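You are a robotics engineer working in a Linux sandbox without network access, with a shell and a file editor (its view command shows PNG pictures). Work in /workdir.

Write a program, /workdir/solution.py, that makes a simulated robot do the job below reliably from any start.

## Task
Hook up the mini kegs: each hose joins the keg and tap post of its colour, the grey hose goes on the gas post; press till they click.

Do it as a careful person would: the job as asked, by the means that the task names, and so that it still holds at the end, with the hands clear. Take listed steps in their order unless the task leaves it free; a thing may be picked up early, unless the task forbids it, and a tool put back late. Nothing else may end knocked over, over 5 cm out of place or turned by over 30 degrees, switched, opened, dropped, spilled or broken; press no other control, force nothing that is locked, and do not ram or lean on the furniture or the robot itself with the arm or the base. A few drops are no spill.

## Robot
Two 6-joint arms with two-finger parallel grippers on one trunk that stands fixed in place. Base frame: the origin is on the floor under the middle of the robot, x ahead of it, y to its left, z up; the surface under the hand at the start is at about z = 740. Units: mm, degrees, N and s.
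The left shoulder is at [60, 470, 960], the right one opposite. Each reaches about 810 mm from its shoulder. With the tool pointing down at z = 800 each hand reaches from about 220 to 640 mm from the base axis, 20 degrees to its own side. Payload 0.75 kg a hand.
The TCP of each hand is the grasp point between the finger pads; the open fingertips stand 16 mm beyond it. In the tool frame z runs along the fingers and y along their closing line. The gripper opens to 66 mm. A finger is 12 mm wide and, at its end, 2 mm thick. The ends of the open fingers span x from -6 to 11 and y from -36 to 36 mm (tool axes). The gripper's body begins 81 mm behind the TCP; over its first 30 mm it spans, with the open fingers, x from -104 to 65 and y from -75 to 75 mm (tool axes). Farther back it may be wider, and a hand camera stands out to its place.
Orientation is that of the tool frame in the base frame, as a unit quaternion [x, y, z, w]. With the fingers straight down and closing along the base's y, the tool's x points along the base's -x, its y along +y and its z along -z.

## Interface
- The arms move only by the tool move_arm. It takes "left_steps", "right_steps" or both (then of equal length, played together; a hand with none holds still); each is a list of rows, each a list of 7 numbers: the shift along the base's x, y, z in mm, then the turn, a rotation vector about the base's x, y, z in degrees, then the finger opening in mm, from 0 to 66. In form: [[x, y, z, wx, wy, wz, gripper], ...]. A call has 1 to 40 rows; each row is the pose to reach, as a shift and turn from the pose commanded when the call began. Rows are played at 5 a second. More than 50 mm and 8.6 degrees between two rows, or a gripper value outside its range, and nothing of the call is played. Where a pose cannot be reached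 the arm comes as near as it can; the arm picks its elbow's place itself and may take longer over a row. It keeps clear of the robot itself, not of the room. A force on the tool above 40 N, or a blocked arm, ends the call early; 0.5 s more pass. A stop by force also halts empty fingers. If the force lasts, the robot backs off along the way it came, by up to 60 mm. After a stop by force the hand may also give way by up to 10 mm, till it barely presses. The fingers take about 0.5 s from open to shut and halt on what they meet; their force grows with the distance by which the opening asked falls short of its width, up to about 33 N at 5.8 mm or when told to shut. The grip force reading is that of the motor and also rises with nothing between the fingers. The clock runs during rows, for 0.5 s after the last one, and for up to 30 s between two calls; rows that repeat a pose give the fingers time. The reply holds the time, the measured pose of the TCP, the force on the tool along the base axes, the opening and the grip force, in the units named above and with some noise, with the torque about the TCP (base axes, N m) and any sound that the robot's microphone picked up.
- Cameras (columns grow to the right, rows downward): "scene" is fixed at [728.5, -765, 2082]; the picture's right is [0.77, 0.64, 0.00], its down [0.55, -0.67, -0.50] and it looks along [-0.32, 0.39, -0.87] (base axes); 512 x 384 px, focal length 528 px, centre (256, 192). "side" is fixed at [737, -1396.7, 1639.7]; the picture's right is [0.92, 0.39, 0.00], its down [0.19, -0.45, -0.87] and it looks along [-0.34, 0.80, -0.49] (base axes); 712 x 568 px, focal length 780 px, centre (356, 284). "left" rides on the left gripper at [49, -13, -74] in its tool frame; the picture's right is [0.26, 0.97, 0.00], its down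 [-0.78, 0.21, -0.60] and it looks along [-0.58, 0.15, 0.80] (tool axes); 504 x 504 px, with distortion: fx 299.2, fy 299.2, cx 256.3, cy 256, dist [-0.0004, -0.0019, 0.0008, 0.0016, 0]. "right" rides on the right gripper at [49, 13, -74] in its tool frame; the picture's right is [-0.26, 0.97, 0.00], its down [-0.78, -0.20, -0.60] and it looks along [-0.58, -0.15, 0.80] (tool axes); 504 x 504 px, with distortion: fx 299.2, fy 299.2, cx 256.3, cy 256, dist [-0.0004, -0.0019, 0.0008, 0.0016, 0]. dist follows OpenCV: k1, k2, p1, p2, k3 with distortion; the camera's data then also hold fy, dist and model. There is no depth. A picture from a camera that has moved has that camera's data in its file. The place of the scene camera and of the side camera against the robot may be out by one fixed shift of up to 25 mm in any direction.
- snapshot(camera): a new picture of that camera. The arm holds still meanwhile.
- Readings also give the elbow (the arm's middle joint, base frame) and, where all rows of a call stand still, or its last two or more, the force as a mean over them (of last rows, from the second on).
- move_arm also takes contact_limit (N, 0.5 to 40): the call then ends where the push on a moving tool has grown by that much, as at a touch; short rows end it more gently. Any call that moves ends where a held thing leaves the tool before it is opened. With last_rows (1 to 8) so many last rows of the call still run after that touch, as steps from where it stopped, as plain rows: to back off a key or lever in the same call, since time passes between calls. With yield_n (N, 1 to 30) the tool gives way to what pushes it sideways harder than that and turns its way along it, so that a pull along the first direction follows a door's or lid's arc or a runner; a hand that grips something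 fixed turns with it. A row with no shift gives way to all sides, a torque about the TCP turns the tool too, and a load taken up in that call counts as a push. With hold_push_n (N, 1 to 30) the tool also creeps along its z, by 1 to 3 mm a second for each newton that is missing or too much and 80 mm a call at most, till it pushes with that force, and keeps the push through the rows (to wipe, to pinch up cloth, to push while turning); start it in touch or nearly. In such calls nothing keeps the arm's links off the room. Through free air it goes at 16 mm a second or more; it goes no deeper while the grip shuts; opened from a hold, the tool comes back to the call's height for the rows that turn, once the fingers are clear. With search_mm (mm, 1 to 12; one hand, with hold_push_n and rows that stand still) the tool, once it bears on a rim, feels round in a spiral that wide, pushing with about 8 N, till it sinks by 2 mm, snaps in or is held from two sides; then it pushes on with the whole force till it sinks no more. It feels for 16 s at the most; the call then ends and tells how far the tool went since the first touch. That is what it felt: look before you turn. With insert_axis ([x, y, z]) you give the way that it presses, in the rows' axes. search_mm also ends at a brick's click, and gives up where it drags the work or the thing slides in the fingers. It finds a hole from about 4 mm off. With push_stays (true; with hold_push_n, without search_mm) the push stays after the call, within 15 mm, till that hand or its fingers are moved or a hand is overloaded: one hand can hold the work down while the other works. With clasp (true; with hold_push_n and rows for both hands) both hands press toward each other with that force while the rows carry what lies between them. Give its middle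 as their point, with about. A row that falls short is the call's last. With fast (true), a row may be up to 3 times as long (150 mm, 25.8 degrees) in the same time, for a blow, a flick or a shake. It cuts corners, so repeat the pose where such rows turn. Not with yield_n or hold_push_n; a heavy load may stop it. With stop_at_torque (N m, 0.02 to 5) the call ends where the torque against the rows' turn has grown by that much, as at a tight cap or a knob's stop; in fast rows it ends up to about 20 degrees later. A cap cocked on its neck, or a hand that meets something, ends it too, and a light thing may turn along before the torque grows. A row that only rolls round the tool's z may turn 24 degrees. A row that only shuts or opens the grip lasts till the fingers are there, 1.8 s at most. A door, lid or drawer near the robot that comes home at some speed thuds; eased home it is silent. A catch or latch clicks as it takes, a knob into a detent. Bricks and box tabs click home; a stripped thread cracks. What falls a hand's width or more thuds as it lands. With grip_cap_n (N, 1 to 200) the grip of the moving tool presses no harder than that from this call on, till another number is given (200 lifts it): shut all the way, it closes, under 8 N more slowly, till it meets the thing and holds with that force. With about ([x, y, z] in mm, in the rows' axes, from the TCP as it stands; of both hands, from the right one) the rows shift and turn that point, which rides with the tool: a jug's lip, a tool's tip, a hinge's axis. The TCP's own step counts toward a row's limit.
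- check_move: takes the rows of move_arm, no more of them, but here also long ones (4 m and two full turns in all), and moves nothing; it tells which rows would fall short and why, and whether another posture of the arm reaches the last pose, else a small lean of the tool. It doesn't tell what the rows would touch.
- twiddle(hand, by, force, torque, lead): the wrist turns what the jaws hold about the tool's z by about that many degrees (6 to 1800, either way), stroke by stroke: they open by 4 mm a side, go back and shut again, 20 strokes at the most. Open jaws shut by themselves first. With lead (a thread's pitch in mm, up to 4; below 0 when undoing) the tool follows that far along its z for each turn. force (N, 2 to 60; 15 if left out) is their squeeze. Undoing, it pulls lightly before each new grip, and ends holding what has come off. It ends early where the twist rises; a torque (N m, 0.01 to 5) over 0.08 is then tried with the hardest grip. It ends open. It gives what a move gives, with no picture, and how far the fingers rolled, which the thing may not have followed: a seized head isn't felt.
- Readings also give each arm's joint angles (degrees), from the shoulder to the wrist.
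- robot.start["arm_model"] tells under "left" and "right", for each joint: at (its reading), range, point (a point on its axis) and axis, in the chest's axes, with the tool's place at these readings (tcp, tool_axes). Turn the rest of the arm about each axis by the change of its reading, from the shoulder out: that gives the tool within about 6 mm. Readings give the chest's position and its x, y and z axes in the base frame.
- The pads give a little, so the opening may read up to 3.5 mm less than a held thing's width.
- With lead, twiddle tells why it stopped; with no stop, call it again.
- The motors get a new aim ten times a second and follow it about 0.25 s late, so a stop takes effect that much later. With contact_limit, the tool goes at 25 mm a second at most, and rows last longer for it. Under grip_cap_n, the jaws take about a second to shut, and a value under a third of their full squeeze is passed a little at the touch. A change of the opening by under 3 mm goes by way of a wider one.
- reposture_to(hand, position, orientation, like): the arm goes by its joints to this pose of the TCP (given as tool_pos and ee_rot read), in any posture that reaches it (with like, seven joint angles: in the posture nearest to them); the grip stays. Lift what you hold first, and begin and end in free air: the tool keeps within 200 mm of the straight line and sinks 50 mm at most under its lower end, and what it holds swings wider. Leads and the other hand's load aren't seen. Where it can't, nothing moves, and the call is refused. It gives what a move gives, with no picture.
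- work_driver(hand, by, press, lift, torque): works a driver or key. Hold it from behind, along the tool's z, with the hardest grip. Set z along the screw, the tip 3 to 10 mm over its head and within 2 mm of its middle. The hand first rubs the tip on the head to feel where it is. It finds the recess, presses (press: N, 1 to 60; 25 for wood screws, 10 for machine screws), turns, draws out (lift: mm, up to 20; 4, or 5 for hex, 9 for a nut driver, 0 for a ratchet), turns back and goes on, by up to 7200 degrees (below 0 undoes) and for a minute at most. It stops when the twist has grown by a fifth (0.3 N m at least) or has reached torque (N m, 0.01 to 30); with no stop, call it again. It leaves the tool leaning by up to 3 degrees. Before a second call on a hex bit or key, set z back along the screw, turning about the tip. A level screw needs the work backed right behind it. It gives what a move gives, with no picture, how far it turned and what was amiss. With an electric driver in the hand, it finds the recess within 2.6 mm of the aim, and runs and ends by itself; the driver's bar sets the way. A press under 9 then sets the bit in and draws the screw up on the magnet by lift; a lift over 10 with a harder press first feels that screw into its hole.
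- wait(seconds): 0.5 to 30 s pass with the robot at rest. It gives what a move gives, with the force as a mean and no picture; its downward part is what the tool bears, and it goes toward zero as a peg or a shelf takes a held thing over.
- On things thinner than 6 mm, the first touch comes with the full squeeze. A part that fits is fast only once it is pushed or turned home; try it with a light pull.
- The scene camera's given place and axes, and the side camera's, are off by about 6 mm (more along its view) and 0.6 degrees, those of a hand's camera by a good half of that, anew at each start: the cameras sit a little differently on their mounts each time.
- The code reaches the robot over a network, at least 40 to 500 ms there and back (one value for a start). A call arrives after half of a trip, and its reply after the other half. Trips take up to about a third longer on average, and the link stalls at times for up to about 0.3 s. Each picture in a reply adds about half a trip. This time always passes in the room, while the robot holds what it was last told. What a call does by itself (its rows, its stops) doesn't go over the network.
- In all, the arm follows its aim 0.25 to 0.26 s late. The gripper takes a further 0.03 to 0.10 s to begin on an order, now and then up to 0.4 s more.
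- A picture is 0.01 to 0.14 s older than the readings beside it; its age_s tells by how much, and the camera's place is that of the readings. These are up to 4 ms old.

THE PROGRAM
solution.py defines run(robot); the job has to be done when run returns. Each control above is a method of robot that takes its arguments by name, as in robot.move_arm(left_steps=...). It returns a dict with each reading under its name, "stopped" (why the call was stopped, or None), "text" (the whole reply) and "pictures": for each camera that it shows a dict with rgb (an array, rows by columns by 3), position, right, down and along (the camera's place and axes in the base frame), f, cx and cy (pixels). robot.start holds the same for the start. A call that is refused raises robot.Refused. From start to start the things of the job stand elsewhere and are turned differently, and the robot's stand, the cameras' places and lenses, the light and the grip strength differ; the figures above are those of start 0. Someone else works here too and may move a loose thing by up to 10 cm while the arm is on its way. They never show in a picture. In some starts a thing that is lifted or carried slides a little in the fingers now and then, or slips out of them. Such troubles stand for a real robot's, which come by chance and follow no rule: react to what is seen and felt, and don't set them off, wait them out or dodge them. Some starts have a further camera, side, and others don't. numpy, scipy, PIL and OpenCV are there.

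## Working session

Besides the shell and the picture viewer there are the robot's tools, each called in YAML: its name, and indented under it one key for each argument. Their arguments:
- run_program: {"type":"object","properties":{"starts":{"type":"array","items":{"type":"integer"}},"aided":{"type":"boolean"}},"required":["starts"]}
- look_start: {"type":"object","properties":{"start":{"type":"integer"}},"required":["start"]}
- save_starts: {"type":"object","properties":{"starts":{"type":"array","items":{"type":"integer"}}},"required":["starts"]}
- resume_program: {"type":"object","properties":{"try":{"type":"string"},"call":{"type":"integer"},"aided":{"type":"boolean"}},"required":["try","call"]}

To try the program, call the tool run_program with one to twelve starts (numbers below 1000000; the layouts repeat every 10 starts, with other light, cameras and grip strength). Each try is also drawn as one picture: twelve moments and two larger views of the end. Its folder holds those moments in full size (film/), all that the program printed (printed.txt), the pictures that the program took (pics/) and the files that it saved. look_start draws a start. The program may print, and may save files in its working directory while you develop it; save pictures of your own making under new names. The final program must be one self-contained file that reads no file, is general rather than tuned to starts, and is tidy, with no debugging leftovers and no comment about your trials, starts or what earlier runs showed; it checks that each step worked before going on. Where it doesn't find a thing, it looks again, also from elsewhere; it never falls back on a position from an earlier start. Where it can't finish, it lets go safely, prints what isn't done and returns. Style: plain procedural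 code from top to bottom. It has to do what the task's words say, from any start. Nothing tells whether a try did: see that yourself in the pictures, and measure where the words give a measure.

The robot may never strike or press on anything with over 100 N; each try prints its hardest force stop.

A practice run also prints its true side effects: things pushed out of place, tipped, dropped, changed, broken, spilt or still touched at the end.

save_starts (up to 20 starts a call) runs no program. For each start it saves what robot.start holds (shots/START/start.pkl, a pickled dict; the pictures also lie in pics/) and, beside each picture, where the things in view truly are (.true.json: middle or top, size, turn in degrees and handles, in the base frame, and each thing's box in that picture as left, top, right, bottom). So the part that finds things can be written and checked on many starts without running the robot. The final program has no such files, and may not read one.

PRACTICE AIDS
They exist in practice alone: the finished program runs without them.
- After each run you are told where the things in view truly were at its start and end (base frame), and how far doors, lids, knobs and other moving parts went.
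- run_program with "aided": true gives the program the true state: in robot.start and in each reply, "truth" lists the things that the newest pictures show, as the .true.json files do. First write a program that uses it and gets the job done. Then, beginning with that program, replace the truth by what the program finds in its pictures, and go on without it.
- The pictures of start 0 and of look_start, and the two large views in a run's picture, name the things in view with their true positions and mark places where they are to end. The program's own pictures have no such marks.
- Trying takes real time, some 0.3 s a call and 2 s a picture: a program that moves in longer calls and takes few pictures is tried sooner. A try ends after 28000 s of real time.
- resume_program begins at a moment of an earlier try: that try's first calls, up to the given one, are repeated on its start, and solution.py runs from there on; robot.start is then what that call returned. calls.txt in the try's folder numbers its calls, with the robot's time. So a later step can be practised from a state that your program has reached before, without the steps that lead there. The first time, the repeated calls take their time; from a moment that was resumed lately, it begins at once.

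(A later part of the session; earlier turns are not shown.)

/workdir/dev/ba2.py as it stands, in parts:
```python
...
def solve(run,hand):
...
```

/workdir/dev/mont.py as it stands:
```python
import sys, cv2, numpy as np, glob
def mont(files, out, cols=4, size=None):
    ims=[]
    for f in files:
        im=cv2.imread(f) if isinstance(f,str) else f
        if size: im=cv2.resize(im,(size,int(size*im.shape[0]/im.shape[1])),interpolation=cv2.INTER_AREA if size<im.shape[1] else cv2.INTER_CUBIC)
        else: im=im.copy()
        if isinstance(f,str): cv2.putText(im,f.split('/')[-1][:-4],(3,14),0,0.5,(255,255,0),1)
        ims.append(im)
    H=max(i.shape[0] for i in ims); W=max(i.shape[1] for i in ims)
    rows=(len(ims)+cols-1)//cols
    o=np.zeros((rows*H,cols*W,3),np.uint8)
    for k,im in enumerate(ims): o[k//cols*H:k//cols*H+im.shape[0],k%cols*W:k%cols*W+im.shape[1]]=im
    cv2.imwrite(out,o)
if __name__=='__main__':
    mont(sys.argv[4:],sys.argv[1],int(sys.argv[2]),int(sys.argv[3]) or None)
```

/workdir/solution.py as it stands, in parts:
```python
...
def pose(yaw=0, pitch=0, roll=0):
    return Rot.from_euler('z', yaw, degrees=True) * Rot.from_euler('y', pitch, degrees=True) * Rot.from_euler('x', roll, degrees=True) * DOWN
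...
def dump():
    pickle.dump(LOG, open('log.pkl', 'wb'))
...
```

```bash
cd /workdir; mkdir -p src cache; cat > src/p0_head.py <<'EOF'
"""Hook up the mini kegs: press each hose's plugs onto the posts of its colour.

Units are mm, degrees and N. A pose is a pair (position, rotation matrix) in the base frame.
"Read" poses are what the motors report; "true" poses are corrected by the calibration.
"""
import cv2
import numpy as np
from scipy.spatial.transform import Rotation

HANDS = ('left', 'right')
UP = np.array([0.0, 0.0, 1.0])
TABLE = 740.0


# ---------------------------------------------------------------- geometry

def unit(v):
    return v / np.linalg.norm(v, axis=-1, keepdims=True)


def wrap(angle):
    return (angle + 180.0) % 360.0 - 180.0


def heading(v):
    return np.degrees(np.arctan2(v[1], v[0]))


def towards(angle):
    return np.array([np.cos(np.radians(angle)), np.sin(np.radians(angle)), 0.0])


def angle_between(a, b):
    return np.degrees(np.arccos(np.clip(unit(a) @ unit(b), -1, 1)))


def rot_z(angle):
    c, s = np.cos(np.radians(angle)), np.sin(np.radians(angle))
    return np.array([[c, -s, 0], [s, c, 0], [0, 0, 1]])


def rot_y(angle):
    c, s = np.cos(np.radians(angle)), np.sin(np.radians(angle))
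    return np.array([[c, 0, s], [0, 1, 0], [-s, 0, c]])


def turn(vector):
    return cv2.Rodrigues(np.radians(np.asarray(vector, float)))[0]


def turn_vector(matrix):
    return Rotation.from_matrix(matrix).as_rotvec(degrees=True)


def leaning(azimuth, lean):
    """Tool axes with the fingers pointing down and, by `lean`, towards `azimuth`."""
    return rot_z(azimuth) @ rot_y(180.0 - lean)

EOF
cat > src/p1_arm.py <<'EOF'

# ---------------------------------------------------------------- the arms

JOINTS = [0, 1, 3, 4, 5, 6]


def make_arm(start, hand):
    """Link lengths, camera mount and running state of one arm."""
    model = start['arm_model'][hand]
    points, joints = np.array(model['point']), np.array(model['at'])[JOINTS]
    sign = np.sign(model['axis'][0][2])
    upper = points[3] - points[1]
    arm = dict(hand=hand, sign=sign, shoulder=points[1] + start['chest position'],
               upper=np.linalg.norm(upper), fore=np.linalg.norm(points[5] - points[3]),
               tool=np.linalg.norm(model['tcp'] - points[5]),
               crank=np.degrees(np.arctan2(upper @ towards(sign * joints[0]), upper[2])) - joints[1],
               limits=np.array(model['range'])[JOINTS], error=np.zeros(12), grip=66.0)
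    take_readings(arm, start)
    arm['command'] = arm['read']
    picture, axes = start['pictures'][hand], np.array(model['tool_axes']).T
    arm['mount'] = (axes.T @ (picture['position'] - arm['read'][0]), square(axes.T @ picture_axes(picture)))
    return arm


def square(matrix):
    u, _, v = np.linalg.svd(matrix)
    return u @ v


def picture_axes(picture):
    return square(np.array([picture['right'], picture['down'], picture['along']]).T)


def take_readings(arm, reply):
    hand = arm['hand']
    arm['read'] = (np.array(reply[hand + '_tool_pos'], float), Rotation.from_quat(reply[hand + '_ee_rot']).as_matrix())
    arm['joints'] = np.array(reply[hand + '_joint angles'])[JOINTS]
    arm['force'] = np.array(reply[hand + '_contact_force'], float)
    arm['opening'] = reply[hand + '_opening']


def forward(arm, q):
    """Tool pose at the joint angles q."""
    sign = arm['sign']
    base = rot_z(sign * q[0])
    fore = base @ rot_y(q[1] + q[2])
    axes = fore @ rot_z(sign * q[3]) @ rot_y(q[4]) @ rot_z(sign * q[5])
    elbow = arm['shoulder'] + arm['upper'] * (base @ rot_y(q[1] + arm['crank']))[:, 2]
    return elbow + arm['fore'] * fore[:, 2] + arm['tool'] * axes[:, 2], axes


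def inverse(arm, pose, near=None):
    """Joint angles for a tool pose, nearest to `near` if given; None where the arm is too short."""
    sign, upper, fore = arm['sign'], arm['upper'], arm['fore']
    wrist = pose[0] - arm['tool'] * pose[1][:, 2] - arm['shoulder']
    span = np.linalg.norm(wrist)
    if not 100 < span < upper + fore - 1:
        return None
    elbow = np.degrees(np.arccos((span ** 2 - upper ** 2 - fore ** 2) / (2 * upper * fore)))
    rise = np.degrees(np.arctan2(np.hypot(*wrist[:2]), wrist[2])
                      - np.arccos((span ** 2 + upper ** 2 - fore ** 2) / (2 * span * upper)))
    rest = (rot_z(heading(wrist)) @ rot_y(rise + elbow)).T @ pose[1]
    roll, pitch = heading(rest[:, 2]), np.degrees(np.arccos(np.clip(rest[2, 2], -1, 1)))
    spin = heading([-rest[2, 0], rest[2, 1]])
    if abs(wrap(roll - (0 if near is None else sign * near[3]))) > 90:
        roll, pitch, spin = wrap(roll + 180), -pitch, wrap(spin + 180)
    return np.array([sign * heading(wrist), rise - arm['crank'], elbow + arm['crank'], sign * roll, pitch, sign * spin])


def corrected(arm, pose, q, error=None):
    """The true tool pose that belongs to a read pose taken at about the joint angles q."""
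    error = arm['error'] if error is None else error
    (p0, r0), (p1, r1) = forward(arm, q), forward(arm, q + error[:6])
    change = r1 @ r0.T
    return p1 + change @ (pose[0] - p0), change @ pose[1]


def tool_pose(arm):
    return corrected(arm, arm['read'], arm['joints'])


def joints_for(arm, pose, near=None):
    """Joint readings that bring the tool truly to a pose, or None if it is not well within reach."""
    q = inverse(arm, pose, None if near is None else near + arm['error'][:6])
    if q is None:
        return None
    q = q - arm['error'][:6]
    inside = np.all(q > arm['limits'][:, 0] + 4) and np.all(q < arm['limits'][:, 1] - 4)
    return q if inside and q[2] > arm['crank'] + 16 else None


def rows_through(arm, poses, grip):
    here = arm['command']
    return [[*map(float, p - here[0]), *map(float, turn_vector(r @ here[1].T)), float(grip)] for p, r in poses]


def play(robot, arms, paths, **options):
    """Send the hands named in `paths` through their read poses, one row each; returns the last reply."""
    count = max(len(path) for path in paths.values())
    paths = {hand: path + path[-1:] * (count - len(path)) for hand, path in paths.items()}
    for first in range(0, count, 20):
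        parts = {hand: path[first:first + 20] for hand, path in paths.items()}
        steps = {hand + '_steps': rows_through(arms[hand], part, arms[hand]['grip']) for hand, part in parts.items()}
        reply = robot.move_arm(**steps, **options)
        for arm in arms.values():
            take_readings(arm, reply)
        for hand, part in parts.items():
            arms[hand]['command'] = arms[hand]['read'] if reply['stopped'] else part[-1]
        if reply['stopped']:
            break
    return reply


def straight(first, last, step=30.0):
    """Poses along a straight line, without the first."""
    shift, change = last[0] - first[0], turn_vector(last[1] @ first[1].T)
    count = int(max(1, np.ceil(np.linalg.norm(shift) / step), np.ceil(np.linalg.norm(change) / 7)))
    return [(first[0] + shift * k / count, turn(change * k / count) @ first[1]) for k in range(1, count + 1)]


def by_joints(arm, goal, step=35.0):
    """Read poses that take the arm to the joint angles `goal`, each joint at an even pace."""
    first = inverse(arm, arm['command'], arm['joints'])
    first = arm['joints'] if first is None or np.abs(first - arm['joints']).max() > 15 else first
    knots = [arm['command']] + [forward(arm, q) for q in np.linspace(first, goal, 101)[1:]]
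    cost = np.cumsum([max(np.linalg.norm(b[0] - a[0]) / step, np.linalg.norm(turn_vector(b[1] @ a[1].T)) / 6)
                      for a, b in zip(knots, knots[1:])])
    count = int(np.ceil(cost[-1] + 1e-6))
    path = [arm['command']]
    for k in range(1, count + 1):
        path += straight(path[-1], knots[1 + min(99, np.searchsorted(cost, cost[-1] * k / count))], 45.0)
    return path[1:] + path[-1:]

EOF
cat > src/p2_calib.py <<'EOF'

# ---------------------------------------------------------------- pictures and calibration

# Survey poses of the left hand (x, y, z, azimuth, lean); the right hand's are their mirror image.
SURVEY = [(330, 20, 1000, 0, 0), (320, 130, 950, -25, -10), (300, 280, 950, 5, -15), (330, 430, 990, 20, -10),
          (430, 440, 1000, -75, 0), (450, 320, 1015, -5, 35), (400, 250, 1000, 65, 10), (460, 270, 1015, -50, 25),
          (450, 190, 1015, 20, 8), (440, 100, 1015, -35, 15)]


def look(robot, arm):
    """An undistorted picture from a hand's camera, with the read tool pose at which it was taken."""
    picture = robot.snapshot(camera=arm['hand'])['pictures'][arm['hand']]
    lens = np.array([[picture['f'], 0, picture['cx']], [0, picture.get('fy', picture['f']), picture['cy']], [0, 0, 1]])
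    rgb = cv2.undistort(np.ascontiguousarray(picture['rgb']), lens, np.array(picture.get('dist', [0.0] * 5)))
    axes = picture_axes(picture) @ arm['mount'][1].T
    view = dict(hand=arm['hand'], rgb=rgb, focal=np.diag(lens)[:2], centre=lens[:2, 2], joints=arm['joints'],
                read=(picture['position'] - axes @ arm['mount'][0], axes), opening=arm['opening'])
    place_view(arm, view)
    return view


def camera_pose(arm, view, error):
    """True tool pose and true camera pose of a view, for given joint offsets and mount errors."""
    place, axes = corrected(arm, view['read'], view['joints'], error)
    return (place, axes), (place + axes @ (arm['mount'][0] + error[9:]), axes @ turn(error[6:9]) @ arm['mount'][1])


def place_view(arm, view):
    view['tool'], view['camera'] = camera_pose(arm, view, arm['error'])


def project(view, points, camera=None):
    """Pixels of points; what is behind the camera lands far outside the picture."""
    place, axes = camera or view['camera']
    local = (points - place) @ axes
    return np.where(local[..., 2:] > 5, local[..., :2] / np.maximum(local[..., 2:], 5), -9) * view['focal'] + view['centre']


def rays(view, pixels, camera=None):
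    flat = (pixels - view['centre']) / view['focal']
    return np.concatenate([flat, np.ones_like(flat[..., :1])], -1) @ (camera or view['camera'])[1].T


def on_level(view, pixels, height, camera=None):
    """Where the lines of sight through pixels meet a level plane."""
    place, along = (camera or view['camera'])[0], rays(view, pixels, camera)
    return place + along * (height - place[2]) / np.minimum(along[..., 2:], -1e-3)


def sample(image, pixels):
    """Interpolated values of an image at an array of pixels; zero outside."""
    flat = pixels.reshape(-1, 2).astype(np.float32)
    padded = np.concatenate([flat, np.zeros((-len(flat) % 1024, 2), np.float32)]).reshape(-1, 1024, 2)
    values = cv2.remap(image, padded, None, cv2.INTER_LINEAR)
    return values.reshape(-1, *image.shape[2:])[:len(flat)].reshape(*pixels.shape[:-1], *image.shape[2:])


def level_grid(x_range, y_range, height, step):
    x, y = np.meshgrid(np.arange(*x_range, step), np.arange(*y_range, step), indexing='ij')
    return np.stack([x, y, np.full(x.shape, height)], -1).astype(np.float32)


def grain_features(view):
    """Features of the table's grain, found in the picture as it would look from straight above."""
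    y = view['camera'][0][1]
    pixels = project(view, level_grid((220, 720), (y - 330, y + 330), TABLE, 1.0)).astype(np.float32)
    top = np.log(cv2.GaussianBlur(sample(view['rgb'], pixels), (0, 0), 0.8).astype(np.float32) + 4)
    light, tint = top.mean(2), top[..., :2] - top[..., 1:]
    lit = light > np.percentile(light, 95) - 0.8
    mask = lit & (np.linalg.norm(tint - np.median(tint[lit], axis=0), axis=2) < 0.22)
    mask = cv2.erode(cv2.morphologyEx(mask.astype(np.uint8), cv2.MORPH_CLOSE, np.ones((3, 3))), np.ones((9, 9)))
    smooth = cv2.GaussianBlur(light * mask, (0, 0), 7) / (cv2.GaussianBlur(mask.astype(np.float32), (0, 0), 7) + 1e-4)
    grain = np.clip(128 + 1500 * cv2.GaussianBlur((light - smooth) * mask, (0, 0), 0.7), 0, 255).astype(np.uint8)
    keys, codes = cv2.SIFT_create(1500, contrastThreshold=0.02).detectAndCompute(grain, cv2.erode(mask, np.ones((7, 7))))
    if len(keys) < 20:
        return None
    found = sample(pixels, np.array([key.pt for key in keys])).astype(float)
    return found, on_level(view, found, TABLE)[:, :2], codes


def match_grain(first, second):
    """Pixels in two views that show the same spots of the table."""
    if first is None or second is None:
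        return None
    gaps = 2 * 512.0 ** 2 - 2 * first[2] @ second[2].T
    gaps[np.abs(first[1][:, None, 1] - second[1][None, :, 1]) > 130] = 1e9
    best = np.argpartition(gaps, 1, axis=1)[:, :2]
    near = np.take_along_axis(gaps, best, 1)
    a = np.flatnonzero(near[:, 0] < 0.64 * near[:, 1])
    b = best[a, 0]
    if len(a) < 14:
        return None
    plane, agree = cv2.findHomography(first[1][a], second[1][b], cv2.RANSAC, 1.5)
    if plane is None or agree.sum() < 14:
        return None
    keep = np.flatnonzero(agree)
    keep = keep[::1 + len(keep) // 50]
    return first[0][a[keep]], second[0][b[keep]]


def robust_fit(residuals, guess, spread, scales, step=1e-2):
    """Gauss-Newton fit of values that lie within about `spread` of `guess`, with outliers beyond `scales` muted."""
    values = guess.copy()
    for scale in scales:
        base = residuals(values)
        slope = np.array([residuals(values + step * e) - base for e in np.eye(len(values))]).T / step
        weighted = slope.T / (1 + (base / scale) ** 2)
        values -= np.linalg.solve(weighted @ slope + np.diag(spread ** -2.0),
                                  weighted @ base + (values - guess) / spread ** 2)
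    return values


def calibrate(arms, views):
    """Fit both arms' joint offsets and camera mounts so that all views agree on the table's grain."""
    features = [grain_features(view) for view in views]
    pairs = [(a, b, match_grain(features[a], features[b])) for a in range(len(views)) for b in range(a)]
    pairs = [pair for pair in pairs if pair[2] is not None]
    if any(sum(views[a]['hand'] == views[b]['hand'] == hand for a, b, _ in pairs) < 8 for hand in HANDS):
        return False

    def residuals(values):
        errors = dict(zip(HANDS, values.reshape(2, 12)))
        cameras = [camera_pose(arms[view['hand']], view, errors[view['hand']])[1] for view in views]
        return np.concatenate([project(views[b], on_level(views[a], seen[0], TABLE, cameras[a]), cameras[b]) - seen[1]
                               for a, b, seen in pairs]).ravel()

    spread = np.tile([0.7, 0.5, 0.5, 3, 3, 3, 0.3, 0.3, 0.3, 3, 3, 4], 2)
    values = robust_fit(residuals, np.zeros(24), spread, [30, 15, 8, 4, 2, 1, 1, 1])
    for hand, error in zip(HANDS, values.reshape(2, 12)):
        arms[hand]['error'] = error
    for view in views:
        place_view(arms[view['hand']], view)
    return np.median(np.abs(residuals(values))) < 1.0


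def mirrored(arm, x, y, z, azimuth, lean):
    side = np.sign(arm['shoulder'][1])
    return np.array([x, side * y, z], float), leaning(side * azimuth, lean)


def survey(robot, arms):
    """Pictures of the whole table by both hands, which keep out of step so as to stay apart."""
    views = []
    for k in range(len(SURVEY)):
        spots = dict(left=SURVEY[k], right=SURVEY[(k + 4) % len(SURVEY)])
        play(robot, arms, {hand: by_joints(arm, joints_for(arm, mirrored(arm, *spots[hand]))) for hand, arm in arms.items()})
        views += [look(robot, arm) for arm in arms.values()]
    return views

EOF
cat > dev/x_survey.py <<'EOF'
import pickle, os, time
def pack(views):
    return [{k: (cv2.imencode('.png', v)[1] if k == 'rgb' else v) for k, v in w.items() if k in ('hand','rgb','focal','centre','joints','read','opening','tool','camera')} for w in views]
def run(robot):
    arms = {hand: make_arm(robot.start, hand) for hand in HANDS}
    views = survey(robot, arms)
    t = time.time(); ok = calibrate(arms, views)
    print(ok, round(time.time() - t, 1), [arms[h]['error'].round(1).tolist() for h in HANDS])
    n = os.getcwd().split('start')[-1]
    pickle.dump((arms, pack(views), robot.start.get('truth')), open(f'/workdir/cache/survey{n}.pkl', 'wb'))
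EOF
cat src/p0_head.py src/p1_arm.py src/p2_calib.py dev/x_survey.py > solution.py
python3 - <<'EOF'
import pickle
exec(open('solution.py').read())
np.set_printoptions(precision=2,suppress=True,linewidth=200)
for n in (0,5):
  st=pickle.load(open(f'shots/{n}/start.pkl','rb'))
  for h in HANDS:
    a=make_arm(st,h); print({k:a[k] for k in ('upper','fore','tool','crank','shoulder')},a['mount'][0],a['mount'][1][:,2], forward(a,a['joints'])[0]-a['read'][0], inverse(a,a['read'])-a['joints'])
for s in SURVEY: print(joints_for(a,mirrored(a,*s)), len(by_joints(a,joints_for(a,mirrored(a,*s)))))
EOF
```

```text
{'upper': np.float64(305.8770014237749), 'fore': np.float64(299.9747656053755), 'tool': np.float64(199.72894131797725), 'crank': np.float64(11.224908080975666), 'shoulder': array([ 60. , 469.9, 960.1])} [ 49.81 -13.4  -74.63] [-0.58  0.15  0.8 ] [ 0.02 -0.13  0.09] [ 0.04 -0.09  0.17 -0.12 -0.11 -0.03]
{'upper': np.float64(305.8155162839191), 'fore': np.float64(299.9818161155772), 'tool': np.float64(199.714646433355), 'crank': np.float64(11.23283042913898), 'shoulder': array([  60. , -470.1,  960.1])} [ 48.02  13.62 -74.11] [-0.58 -0.15  0.8 ] [ 0.03  0.06 -0.  ] [ 0.02 -0.03  0.03 -0.04 -0.03  0.14]
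{'upper': np.float64(305.84986512993595), 'fore': np.float64(299.9338760460379), 'tool': np.float64(199.7259622582903), 'crank': np.float64(11.241444176782622), 'shoulder': array([ 60.2, 470. , 959.9])} [ 47.82 -12.24 -74.54] [-0.58  0.15  0.8 ] [-0.11 -0.08  0.09] [-0.01 -0.08  0.14 -0.02 -0.14  0.08]
{'upper': np.float64(305.8385358322264), 'fore': np.float64(300.02269914124827), 'tool': np.float64(199.7202293209178), 'crank': np.float64(11.228131043979424), 'shoulder': array([  60.2, -470. ,  959.9])} [ 48.55  12.26 -74.12] [-0.58 -0.15  0.8 ] [ 0.24 -0.18  0.08] [ 0.04 -0.07  0.09  0.01 -0.09  0.13]
[59.05 36.59 46.81 -0.   96.6  59.05] 10
[50.61 21.87 81.5   4.32 85.67 24.94] 8
[ 32.49   1.67 110.89   9.22  79.58  34.85] 6
[  5.32  -8.57 113.78   4.28  83.86  24.52] 6
[  4.64   3.22  97.6    0.    79.18 -70.36] 14
[ 26.93  -7.13 113.85 -18.74  41.81  32.44] 8
[ 37.71  10.79  88.17  -9.82  83.36 104.05] 12
[ 21.39   3.38  98.13  13.96  57.02 -34.01] 11
[38.52 21.39 69.51 -6.84 84.94 58.88] 7
[45.24 24.66 65.3  -2.73 75.29 10.6 ] 8
```

```bash
cd /workdir; python3 - <<'EOF'
import pickle
exec(open('solution.py').read())
np.set_printoptions(precision=2,suppress=True,linewidth=200)
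for run in ('003_start5','003_start3'):
  L=pickle.load(open(f'runs/{run}/log.pkl','rb'))
  for h in HANDS:
    a=make_arm(L[0],h); M=[]
    for i,r in enumerate(L):
        if r['kind']=='snap' and r['cam']==h:
            take_readings(a,L[i-1]); p=r['pictures'][h]; ax=picture_axes(p)@a['mount'][1].T
            M.append(np.r_[ax.T@(p['position']-a['read'][0]),turn_vector(ax.T@a['read'][1]),forward(a,a['joints'])[0]-a['read'][0]])
    print(run,h,a['mount'][0],np.mean(M,0),np.std(M,0))
EOF
```

```text
003_start5 left [ 47.82 -12.24 -74.54] [ 47.57 -12.48 -74.83  -0.04   0.03   0.01   0.1   -0.01  -0.16] [0.23 0.45 0.19 0.05 0.06 0.05 0.23 0.22 0.25]
003_start5 right [ 48.55  12.26 -74.12] [ 48.85  12.4  -74.2   -0.02  -0.02   0.01   0.29   0.02   0.01] [0.51 0.29 0.14 0.06 0.05 0.04 0.19 0.21 0.32]
003_start3 left [ 49.37 -13.39 -75.  ] [ 49.61 -12.76 -74.66   0.01   0.05   0.02   0.03  -0.01   0.06] [0.24 0.49 0.29 0.05 0.05 0.05 0.23 0.17 0.29]
003_start3 right [ 48.06  13.55 -73.89] [ 48.17  13.1  -74.18  -0.03   0.02   0.     0.13  -0.06   0.16] [0.36 0.41 0.2  0.05 0.07 0.05 0.2  0.24 0.3 ]
```

run_program:
  starts: [0,1,2,3,4,5,6,7,8,9]
  aided: true

```text
start 0: the program ran to its end; ended at 41 s after 32 calls; force stops 0; side effects: none; picture: runs/007_start0/film.png
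truly, at the start (base frame, mm): yellow hose middle [305.0, -104.0, 753.0]; yellow hose plug middle [301.0, 207.0, 763.0], turned -25.0 degrees; yellow hose plug middle [304.0, -352.0, 763.0], turned 31.0 degrees; red hose middle [299.0, 1.0, 757.0]; red hose plug middle [313.0, 250.0, 762.0], turned -124.0 degrees; red hose plug middle [320.0, -308.0, 763.0], turned 160.0 degrees; blue hose middle [407.0, -65.0, 752.0]; blue hose plug middle [379.0, 185.0, 762.0], turned 120.0 degrees; blue hose plug middle [377.0, -372.0, 764.0], turned 159.0 degrees; grey gas hose middle [432.0, -476.0, 806.0]; grey hose plug middle [347.0, -365.0, 766.0], turned 57.0 degrees
truly, at the end (base frame, mm): yellow hose middle [305.0, -104.0, 753.0]; yellow hose plug middle [301.0, 207.0, 763.0], turned -25.0 degrees; yellow hose plug middle [304.0, -352.0, 763.0], turned 31.0 degrees; red hose middle [299.0, 1.0, 757.0]; red hose plug middle [313.0, 250.0, 762.0], turned -124.0 degrees; red hose plug middle [320.0, -308.0, 763.0], turned 160.0 degrees; blue hose middle [407.0, -65.0, 752.0]; blue hose plug middle [379.0, 185.0, 762.0], turned 120.0 degrees; blue hose plug middle [377.0, -372.0, 764.0], turned 159.0 degrees; grey gas hose middle [432.0, -476.0, 806.0]; grey hose plug middle [347.0, -365.0, 766.0], turned 57.0 degrees
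True 30.5 [[0.9, 0.6, -0.6, -1.7, -0.7, -1.6, -0.0, -0.0, 0.0, 3.6, 0.5, -1.7], [-0.5, -0.1, 0.4, -0.1, 1.1, -1.2, 0.2, -0.2, -0.1, -3.3, -2.3, 0.5]]

start 1: the program ran to its end; ended at 41 s after 32 calls; force stops 0; side effects: none; picture: runs/007_start1/film.png
truly, at the start (base frame, mm): yellow hose middle [257.0, -33.0, 752.0]; yellow hose plug middle [304.0, 233.0, 762.0], turned -93.0 degrees; yellow hose plug middle [305.0, -327.0, 762.0], turned -129.0 degrees; red hose middle [385.0, 161.0, 750.0]; red hose plug middle [430.0, 357.0, 762.0], turned 163.0 degrees; red hose plug middle [362.0, -146.0, 762.0], turned -177.0 degrees; blue hose middle [394.0, 91.0, 755.0]; blue hose plug middle [354.0, 342.0, 762.0], turned 149.0 degrees; blue hose plug middle [445.0, -201.0, 762.0], turned -114.0 degrees; grey gas hose middle [477.0, -468.0, 800.0]; grey hose plug middle [332.0, -435.0, 762.0], turned 59.0 degrees
truly, at the end (base frame, mm): yellow hose middle [257.0, -33.0, 752.0]; yellow hose plug middle [304.0, 233.0, 762.0], turned -93.0 degrees; yellow hose plug middle [305.0, -327.0, 762.0], turned -129.0 degrees; red hose middle [385.0, 161.0, 750.0]; red hose plug middle [430.0, 357.0, 762.0], turned 163.0 degrees; red hose plug middle [362.0, -146.0, 762.0], turned -177.0 degrees; blue hose middle [394.0, 91.0, 755.0]; blue hose plug middle [354.0, 342.0, 762.0], turned 149.0 degrees; blue hose plug middle [445.0, -201.0, 762.0], turned -114.0 degrees; grey gas hose middle [477.0, -468.0, 800.0]; grey hose plug middle [332.0, -435.0, 762.0], turned 59.0 degrees
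True 22.9 [[0.8, 0.3, -0.2, -2.1, 2.4, 2.9, -0.4, -0.2, -0.0, -5.5, -0.7, 5.1], [1.1, -0.1, 0.3, -1.6, 1.3, -1.5, 0.2, -0.1, -0.1, 3.2, 2.9, -9.2]]

start 2: the program ran to its end; ended at 50 s after 32 calls; force stops 0; side effects: none; picture: runs/007_start2/film.png
truly, at the start (base frame, mm): yellow hose middle [310.0, -6.0, 756.0]; yellow hose plug middle [304.0, 281.0, 762.0], turned -74.0 degrees; yellow hose plug middle [314.0, -280.0, 762.0], turned 85.0 degrees; red hose middle [325.0, 227.0, 749.0]; red hose plug middle [321.0, 504.0, 762.0], turned 5.0 degrees; red hose plug middle [362.0, 161.0, 762.0], turned 19.0 degrees; blue hose middle [382.0, 20.0, 752.0]; blue hose plug middle [420.0, 282.0, 762.0], turned -83.0 degrees; blue hose plug middle [465.0, -248.0, 762.0], turned -111.0 degrees; grey gas hose middle [507.0, -373.0, 800.0]; grey hose plug middle [409.0, -282.0, 762.0], turned 84.0 degrees
truly, at the end (base frame, mm): yellow hose middle [310.0, -6.0, 756.0]; yellow hose plug middle [304.0, 281.0, 762.0], turned -74.0 degrees; yellow hose plug middle [314.0, -280.0, 762.0], turned 85.0 degrees; red hose middle [325.0, 227.0, 749.0]; red hose plug middle [321.0, 504.0, 762.0], turned 5.0 degrees; red hose plug middle [362.0, 161.0, 762.0], turned 19.0 degrees; blue hose middle [382.0, 20.0, 752.0]; blue hose plug middle [420.0, 282.0, 762.0], turned -83.0 degrees; blue hose plug middle [465.0, -248.0, 762.0], turned -111.0 degrees; grey gas hose middle [507.0, -373.0, 800.0]; grey hose plug middle [409.0, -282.0, 762.0], turned 84.0 degrees
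True 13.5 [[-0.1, 0.1, -0.0, 0.2, 1.4, 1.3, -0.2, 0.2, -0.0, 1.2, 0.1, -1.2], [0.3, -0.0, -0.1, -0.6, 1.3, -2.9, 0.2, -0.0, -0.2, -0.8, -0.5, -0.6]]

start 3: the program ran to its end; ended at 48 s after 32 calls; force stops 0; side effects: none; picture: runs/007_start3/film.png
truly, at the start (base frame, mm): yellow hose middle [311.0, -130.0, 754.0]; yellow hose plug middle [306.0, 178.0, 763.0], turned -32.0 degrees; yellow hose plug middle [312.0, -382.0, 762.0], turned 38.0 degrees; red hose middle [356.0, 92.0, 754.0]; red hose plug middle [305.0, 346.0, 762.0], turned -95.0 degrees; red hose plug middle [462.0, -202.0, 763.0], turned -153.0 degrees; blue hose middle [422.0, 4.0, 757.0]; blue hose plug middle [358.0, 289.0, 763.0], turned 79.0 degrees; blue hose plug middle [450.0, -257.0, 762.0], turned 5.0 degrees; grey gas hose middle [463.0, -397.0, 816.0]; grey hose plug middle [452.0, -301.0, 762.0], turned -123.0 degrees
truly, at the end (base frame, mm): yellow hose middle [311.0, -130.0, 754.0]; yellow hose plug middle [306.0, 178.0, 763.0], turned -32.0 degrees; yellow hose plug middle [312.0, -382.0, 762.0], turned 38.0 degrees; red hose middle [356.0, 92.0, 754.0]; red hose plug middle [305.0, 346.0, 762.0], turned -95.0 degrees; red hose plug middle [462.0, -202.0, 763.0], turned -153.0 degrees; blue hose middle [422.0, 4.0, 757.0]; blue hose plug middle [358.0, 289.0, 763.0], turned 79.0 degrees; blue hose plug middle [450.0, -257.0, 762.0], turned 5.0 degrees; grey gas hose middle [463.0, -397.0, 816.0]; grey hose plug middle [452.0, -301.0, 762.0], turned -123.0 degrees
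True 24.9 [[-0.2, 0.1, -0.1, 2.4, -1.7, 0.9, -0.0, 0.1, -0.0, -4.9, 0.9, 5.8], [-0.4, 0.1, 0.1, -1.0, 1.5, 0.1, 0.5, -0.1, -0.0, 0.1, 0.3, -2.2]]

start 4: the program ran to its end; ended at 41 s after 32 calls; force stops 0; side effects: none; picture: runs/007_start4/film.png
truly, at the start (base frame, mm): yellow hose middle [371.0, -222.0, 752.0]; yellow hose plug middle [455.0, -46.0, 762.0], turned 162.0 degrees; yellow hose plug middle [276.0, -471.0, 762.0], turned 81.0 degrees; red hose middle [350.0, -154.0, 751.0]; red hose plug middle [367.0, 143.0, 762.0], turned 7.0 degrees; red hose plug middle [362.0, -413.0, 762.0], turned -113.0 degrees; blue hose middle [391.0, -193.0, 749.0]; blue hose plug middle [422.0, 79.0, 762.0], turned -40.0 degrees; blue hose plug middle [423.0, -475.0, 763.0], turned -151.0 degrees; grey gas hose middle [477.0, -480.0, 819.0]; grey hose plug middle [457.0, -389.0, 762.0], turned -150.0 degrees
truly, at the end (base frame, mm): yellow hose middle [371.0, -222.0, 752.0]; yellow hose plug middle [455.0, -46.0, 762.0], turned 162.0 degrees; yellow hose plug middle [276.0, -471.0, 762.0], turned 81.0 degrees; red hose middle [350.0, -154.0, 751.0]; red hose plug middle [367.0, 143.0, 762.0], turned 7.0 degrees; red hose plug middle [362.0, -413.0, 762.0], turned -113.0 degrees; blue hose middle [391.0, -193.0, 749.0]; blue hose plug middle [422.0, 79.0, 762.0], turned -40.0 degrees; blue hose plug middle [423.0, -475.0, 763.0], turned -151.0 degrees; grey gas hose middle [477.0, -480.0, 819.0]; grey hose plug middle [457.0, -389.0, 762.0], turned -150.0 degrees
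True 30.8 [[1.2, 0.1, -0.1, -3.1, -1.0, -1.8, -0.1, -0.0, -0.0, -2.0, -0.1, 0.2], [0.2, -0.4, 0.6, -0.4, -1.5, -0.2, 0.1, -0.0, 0.1, 1.2, -4.5, -1.5]]

start 5: the program ran to its end; ended at 52 s after 32 calls; force stops 0; side effects: none; picture: runs/007_start5/film.png
truly, at the start (base frame, mm): yellow hose middle [280.0, -115.0, 749.0]; yellow hose plug middle [311.0, 178.0, 762.0], turned 25.0 degrees; yellow hose plug middle [304.0, -378.0, 762.0], turned -109.0 degrees; red hose middle [395.0, -34.0, 751.0]; red hose plug middle [371.0, 247.0, 762.0], turned 90.0 degrees; red hose plug middle [408.0, -287.0, 762.0], turned -42.0 degrees; blue hose middle [455.0, 59.0, 753.0]; blue hose plug middle [358.0, 290.0, 762.0], turned 101.0 degrees; blue hose plug middle [450.0, -248.0, 762.0], turned 178.0 degrees; grey gas hose middle [519.0, -472.0, 801.0]; grey hose plug middle [425.0, -394.0, 762.0], turned 100.0 degrees
truly, at the end (base frame, mm): yellow hose middle [280.0, -115.0, 749.0]; yellow hose plug middle [311.0, 178.0, 762.0], turned 25.0 degrees; yellow hose plug middle [304.0, -378.0, 762.0], turned -109.0 degrees; red hose middle [395.0, -34.0, 751.0]; red hose plug middle [371.0, 247.0, 762.0], turned 90.0 degrees; red hose plug middle [408.0, -287.0, 762.0], turned -42.0 degrees; blue hose middle [455.0, 59.0, 753.0]; blue hose plug middle [358.0, 290.0, 762.0], turned 101.0 degrees; blue hose plug middle [450.0, -248.0, 762.0], turned 178.0 degrees; grey gas hose middle [519.0, -472.0, 801.0]; grey hose plug middle [425.0, -394.0, 762.0], turned 100.0 degrees
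True 13.1 [[-0.5, 0.5, -0.5, 2.2, 0.7, -0.9, 0.2, -0.1, 0.1, 3.3, -0.0, 0.4], [-1.9, -0.0, 0.3, 5.1, 0.3, -3.3, -0.3, -0.3, 0.0, 4.4, -2.5, -0.8]]

start 6: the program ran to its end; ended at 41 s after 32 calls; force stops 0; side effects: none; picture: runs/007_start6/film.png
truly, at the start (base frame, mm): yellow hose middle [293.0, 34.0, 754.0]; yellow hose plug middle [305.0, 286.0, 762.0], turned -137.0 degrees; yellow hose plug middle [354.0, -250.0, 762.0], turned -97.0 degrees; red hose middle [398.0, 120.0, 750.0]; red hose plug middle [413.0, 376.0, 762.0], turned 120.0 degrees; red hose plug middle [418.0, -134.0, 762.0], turned -40.0 degrees; blue hose middle [415.0, 36.0, 761.0]; blue hose plug middle [425.0, 285.0, 762.0], turned -149.0 degrees; blue hose plug middle [427.0, -273.0, 763.0], turned 165.0 degrees; grey gas hose middle [407.0, -320.0, 846.0]; grey hose plug middle [297.0, -253.0, 763.0], turned -96.0 degrees
truly, at the end (base frame, mm): yellow hose middle [293.0, 34.0, 754.0]; yellow hose plug middle [305.0, 286.0, 762.0], turned -137.0 degrees; yellow hose plug middle [354.0, -250.0, 762.0], turned -97.0 degrees; red hose middle [398.0, 120.0, 750.0]; red hose plug middle [413.0, 376.0, 762.0], turned 120.0 degrees; red hose plug middle [418.0, -134.0, 762.0], turned -40.0 degrees; blue hose middle [415.0, 36.0, 761.0]; blue hose plug middle [425.0, 285.0, 762.0], turned -149.0 degrees; blue hose plug middle [427.0, -273.0, 763.0], turned 165.0 degrees; grey gas hose middle [407.0, -320.0, 846.0]; grey hose plug middle [297.0, -253.0, 763.0], turned -96.0 degrees
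True 29.1 [[-1.0, 0.2, 0.0, -0.1, 1.7, -0.2, 0.0, 0.0, 0.1, -2.6, -6.3, 0.8], [0.3, 0.4, -0.8, 1.9, -1.0, -0.1, -0.0, -0.0, 0.0, 1.6, -1.0, -3.1]]

start 7: the program ran to its end; ended at 44 s after 32 calls; force stops 0; side effects: none; picture: runs/007_start7/film.png
truly, at the start (base frame, mm): yellow hose middle [333.0, -23.0, 749.0]; yellow hose plug middle [323.0, 275.0, 762.0], turned -8.0 degrees; yellow hose plug middle [453.0, -290.0, 762.0], turned -138.0 degrees; red hose middle [336.0, -67.0, 754.0]; red hose plug middle [366.0, 243.0, 763.0], turned -18.0 degrees; red hose plug middle [363.0, -317.0, 762.0], turned -58.0 degrees; blue hose middle [475.0, 190.0, 754.0]; blue hose plug middle [419.0, 465.0, 762.0], turned 74.0 degrees; blue hose plug middle [432.0, -76.0, 762.0], turned 83.0 degrees; grey gas hose middle [416.0, -448.0, 821.0]; grey hose plug middle [342.0, -393.0, 762.0], turned -111.0 degrees
truly, at the end (base frame, mm): yellow hose middle [333.0, -23.0, 749.0]; yellow hose plug middle [323.0, 275.0, 762.0], turned -8.0 degrees; yellow hose plug middle [453.0, -290.0, 762.0], turned -138.0 degrees; red hose middle [336.0, -67.0, 754.0]; red hose plug middle [366.0, 243.0, 763.0], turned -18.0 degrees; red hose plug middle [363.0, -317.0, 762.0], turned -58.0 degrees; blue hose middle [475.0, 190.0, 754.0]; blue hose plug middle [419.0, 465.0, 762.0], turned 74.0 degrees; blue hose plug middle [432.0, -76.0, 762.0], turned 83.0 degrees; grey gas hose middle [416.0, -448.0, 821.0]; grey hose plug middle [342.0, -393.0, 762.0], turned -111.0 degrees
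True 28.9 [[1.2, 0.2, -0.2, -1.4, -1.4, 1.5, -0.3, -0.3, -0.0, 3.1, -0.8, -4.0], [-0.3, -0.4, 0.8, -1.6, 1.1, 1.7, 0.5, -0.6, 0.1, 1.6, -1.3, -0.5]]

start 8: the program ran to its end; ended at 46 s after 32 calls; force stops 0; side effects: none; picture: runs/007_start8/film.png
truly, at the start (base frame, mm): yellow hose middle [382.0, -1.0, 759.0]; yellow hose plug middle [312.0, 153.0, 762.0], turned 171.0 degrees; yellow hose plug middle [310.0, -285.0, 762.0], turned 136.0 degrees; red hose middle [360.0, -74.0, 753.0]; red hose plug middle [367.0, 241.0, 763.0], turned 4.0 degrees; red hose plug middle [365.0, -317.0, 762.0], turned -13.0 degrees; blue hose middle [400.0, -197.0, 751.0]; blue hose plug middle [441.0, 44.0, 763.0], turned -12.0 degrees; blue hose plug middle [451.0, -256.0, 763.0], turned 90.0 degrees; grey gas hose middle [526.0, -500.0, 801.0]; grey hose plug middle [462.0, -392.0, 762.0], turned 43.0 degrees
truly, at the end (base frame, mm): yellow hose middle [382.0, -1.0, 759.0]; yellow hose plug middle [312.0, 153.0, 762.0], turned 171.0 degrees; yellow hose plug middle [310.0, -285.0, 762.0], turned 136.0 degrees; red hose middle [360.0, -74.0, 753.0]; red hose plug middle [367.0, 241.0, 763.0], turned 4.0 degrees; red hose plug middle [365.0, -317.0, 762.0], turned -13.0 degrees; blue hose middle [400.0, -197.0, 751.0]; blue hose plug middle [441.0, 44.0, 763.0], turned -12.0 degrees; blue hose plug middle [451.0, -256.0, 763.0], turned 90.0 degrees; grey gas hose middle [526.0, -500.0, 801.0]; grey hose plug middle [462.0, -392.0, 762.0], turned 43.0 degrees
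True 27.7 [[-0.4, 0.2, -0.2, 0.6, -1.0, 2.7, 0.0, -0.2, -0.0, 4.4, -3.5, 3.3], [-1.1, -0.3, 0.0, 3.9, -2.4, 1.2, -0.4, 0.1, -0.0, -1.2, 2.4, -3.9]]

start 9: the program ran to its end; ended at 47 s after 32 calls; force stops 0; side effects: none; picture: runs/007_start9/film.png
truly, at the start (base frame, mm): yellow hose middle [275.0, 25.0, 749.0]; yellow hose plug middle [351.0, 308.0, 762.0], turned -33.0 degrees; yellow hose plug middle [349.0, -247.0, 762.0], turned -126.0 degrees; red hose middle [298.0, 136.0, 753.0]; red hose plug middle [277.0, 430.0, 762.0], turned 59.0 degrees; red hose plug middle [322.0, -131.0, 762.0], turned -78.0 degrees; blue hose middle [420.0, 116.0, 751.0]; blue hose plug middle [427.0, 287.0, 762.0], turned 153.0 degrees; blue hose plug middle [447.0, -148.0, 762.0], turned -154.0 degrees; grey gas hose middle [453.0, -341.0, 809.0]; grey hose plug middle [453.0, -266.0, 762.0], turned -112.0 degrees
truly, at the end (base frame, mm): yellow hose middle [275.0, 25.0, 749.0]; yellow hose plug middle [351.0, 308.0, 762.0], turned -33.0 degrees; yellow hose plug middle [349.0, -247.0, 762.0], turned -126.0 degrees; red hose middle [298.0, 136.0, 753.0]; red hose plug middle [277.0, 430.0, 762.0], turned 59.0 degrees; red hose plug middle [322.0, -131.0, 762.0], turned -78.0 degrees; blue hose middle [420.0, 116.0, 751.0]; blue hose plug middle [427.0, 287.0, 762.0], turned 153.0 degrees; blue hose plug middle [447.0, -148.0, 762.0], turned -154.0 degrees; grey gas hose middle [453.0, -341.0, 809.0]; grey hose plug middle [453.0, -266.0, 762.0], turned -112.0 degrees
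True 30.1 [[0.3, 0.2, -0.2, -0.5, 0.5, -0.7, 0.3, 0.1, -0.0, 4.6, -0.6, -1.8], [-0.1, -0.1, 0.1, -0.2, 1.3, 0.3, -0.2, 0.3, 0.1, 3.3, -0.4, -3.8]]
```

```bash
cd /workdir; cat > dev/lib.py <<'EOF'
import pickle, sys, glob, time
sys.path.insert(0,'/workdir/dev')
for _f in sorted(glob.glob('/workdir/src/p*.py')): exec(compile(open(_f).read(),_f,'exec'))
from mont import mont
np.set_printoptions(precision=1,suppress=True,linewidth=200)
def unpack(views):
    for v in views: v['rgb']=cv2.imdecode(v['rgb'],1)
    return views
def load(n):
    arms,views,truth=pickle.load(open(f'/workdir/cache/survey{n}.pkl','rb'))
    return arms,unpack(views),truth
def true_plugs(truth):
    out=[]
    for t in truth:
        if 'plug' in t['name']:
            b=towards(t['yaw']-90); out.append((t['name'].split()[0],np.array(t['centre'])-4.5*b,t['yaw']-90,t['tilt']))
    return out
def bgr(v): return np.ascontiguousarray(v['rgb'][...,::-1])
EOF
python3 - <<'EOF'
exec(open('dev/lib.py').read())
arms,views,truth=load(8)
ims=[]
for v in views[0::2]+views[1::2]:
    im=bgr(v)
    for c,p,b,t in true_plugs(truth):
        u=project(v,np.r_[p[:2],785])
        cv2.drawMarker(im,(int(round(u[0])),int(round(u[1]))),(0,255,0),0,8)
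    ims.append(im)
mont(ims,'v/a.png',5,380)
EOF
```

```text
(no output)
```

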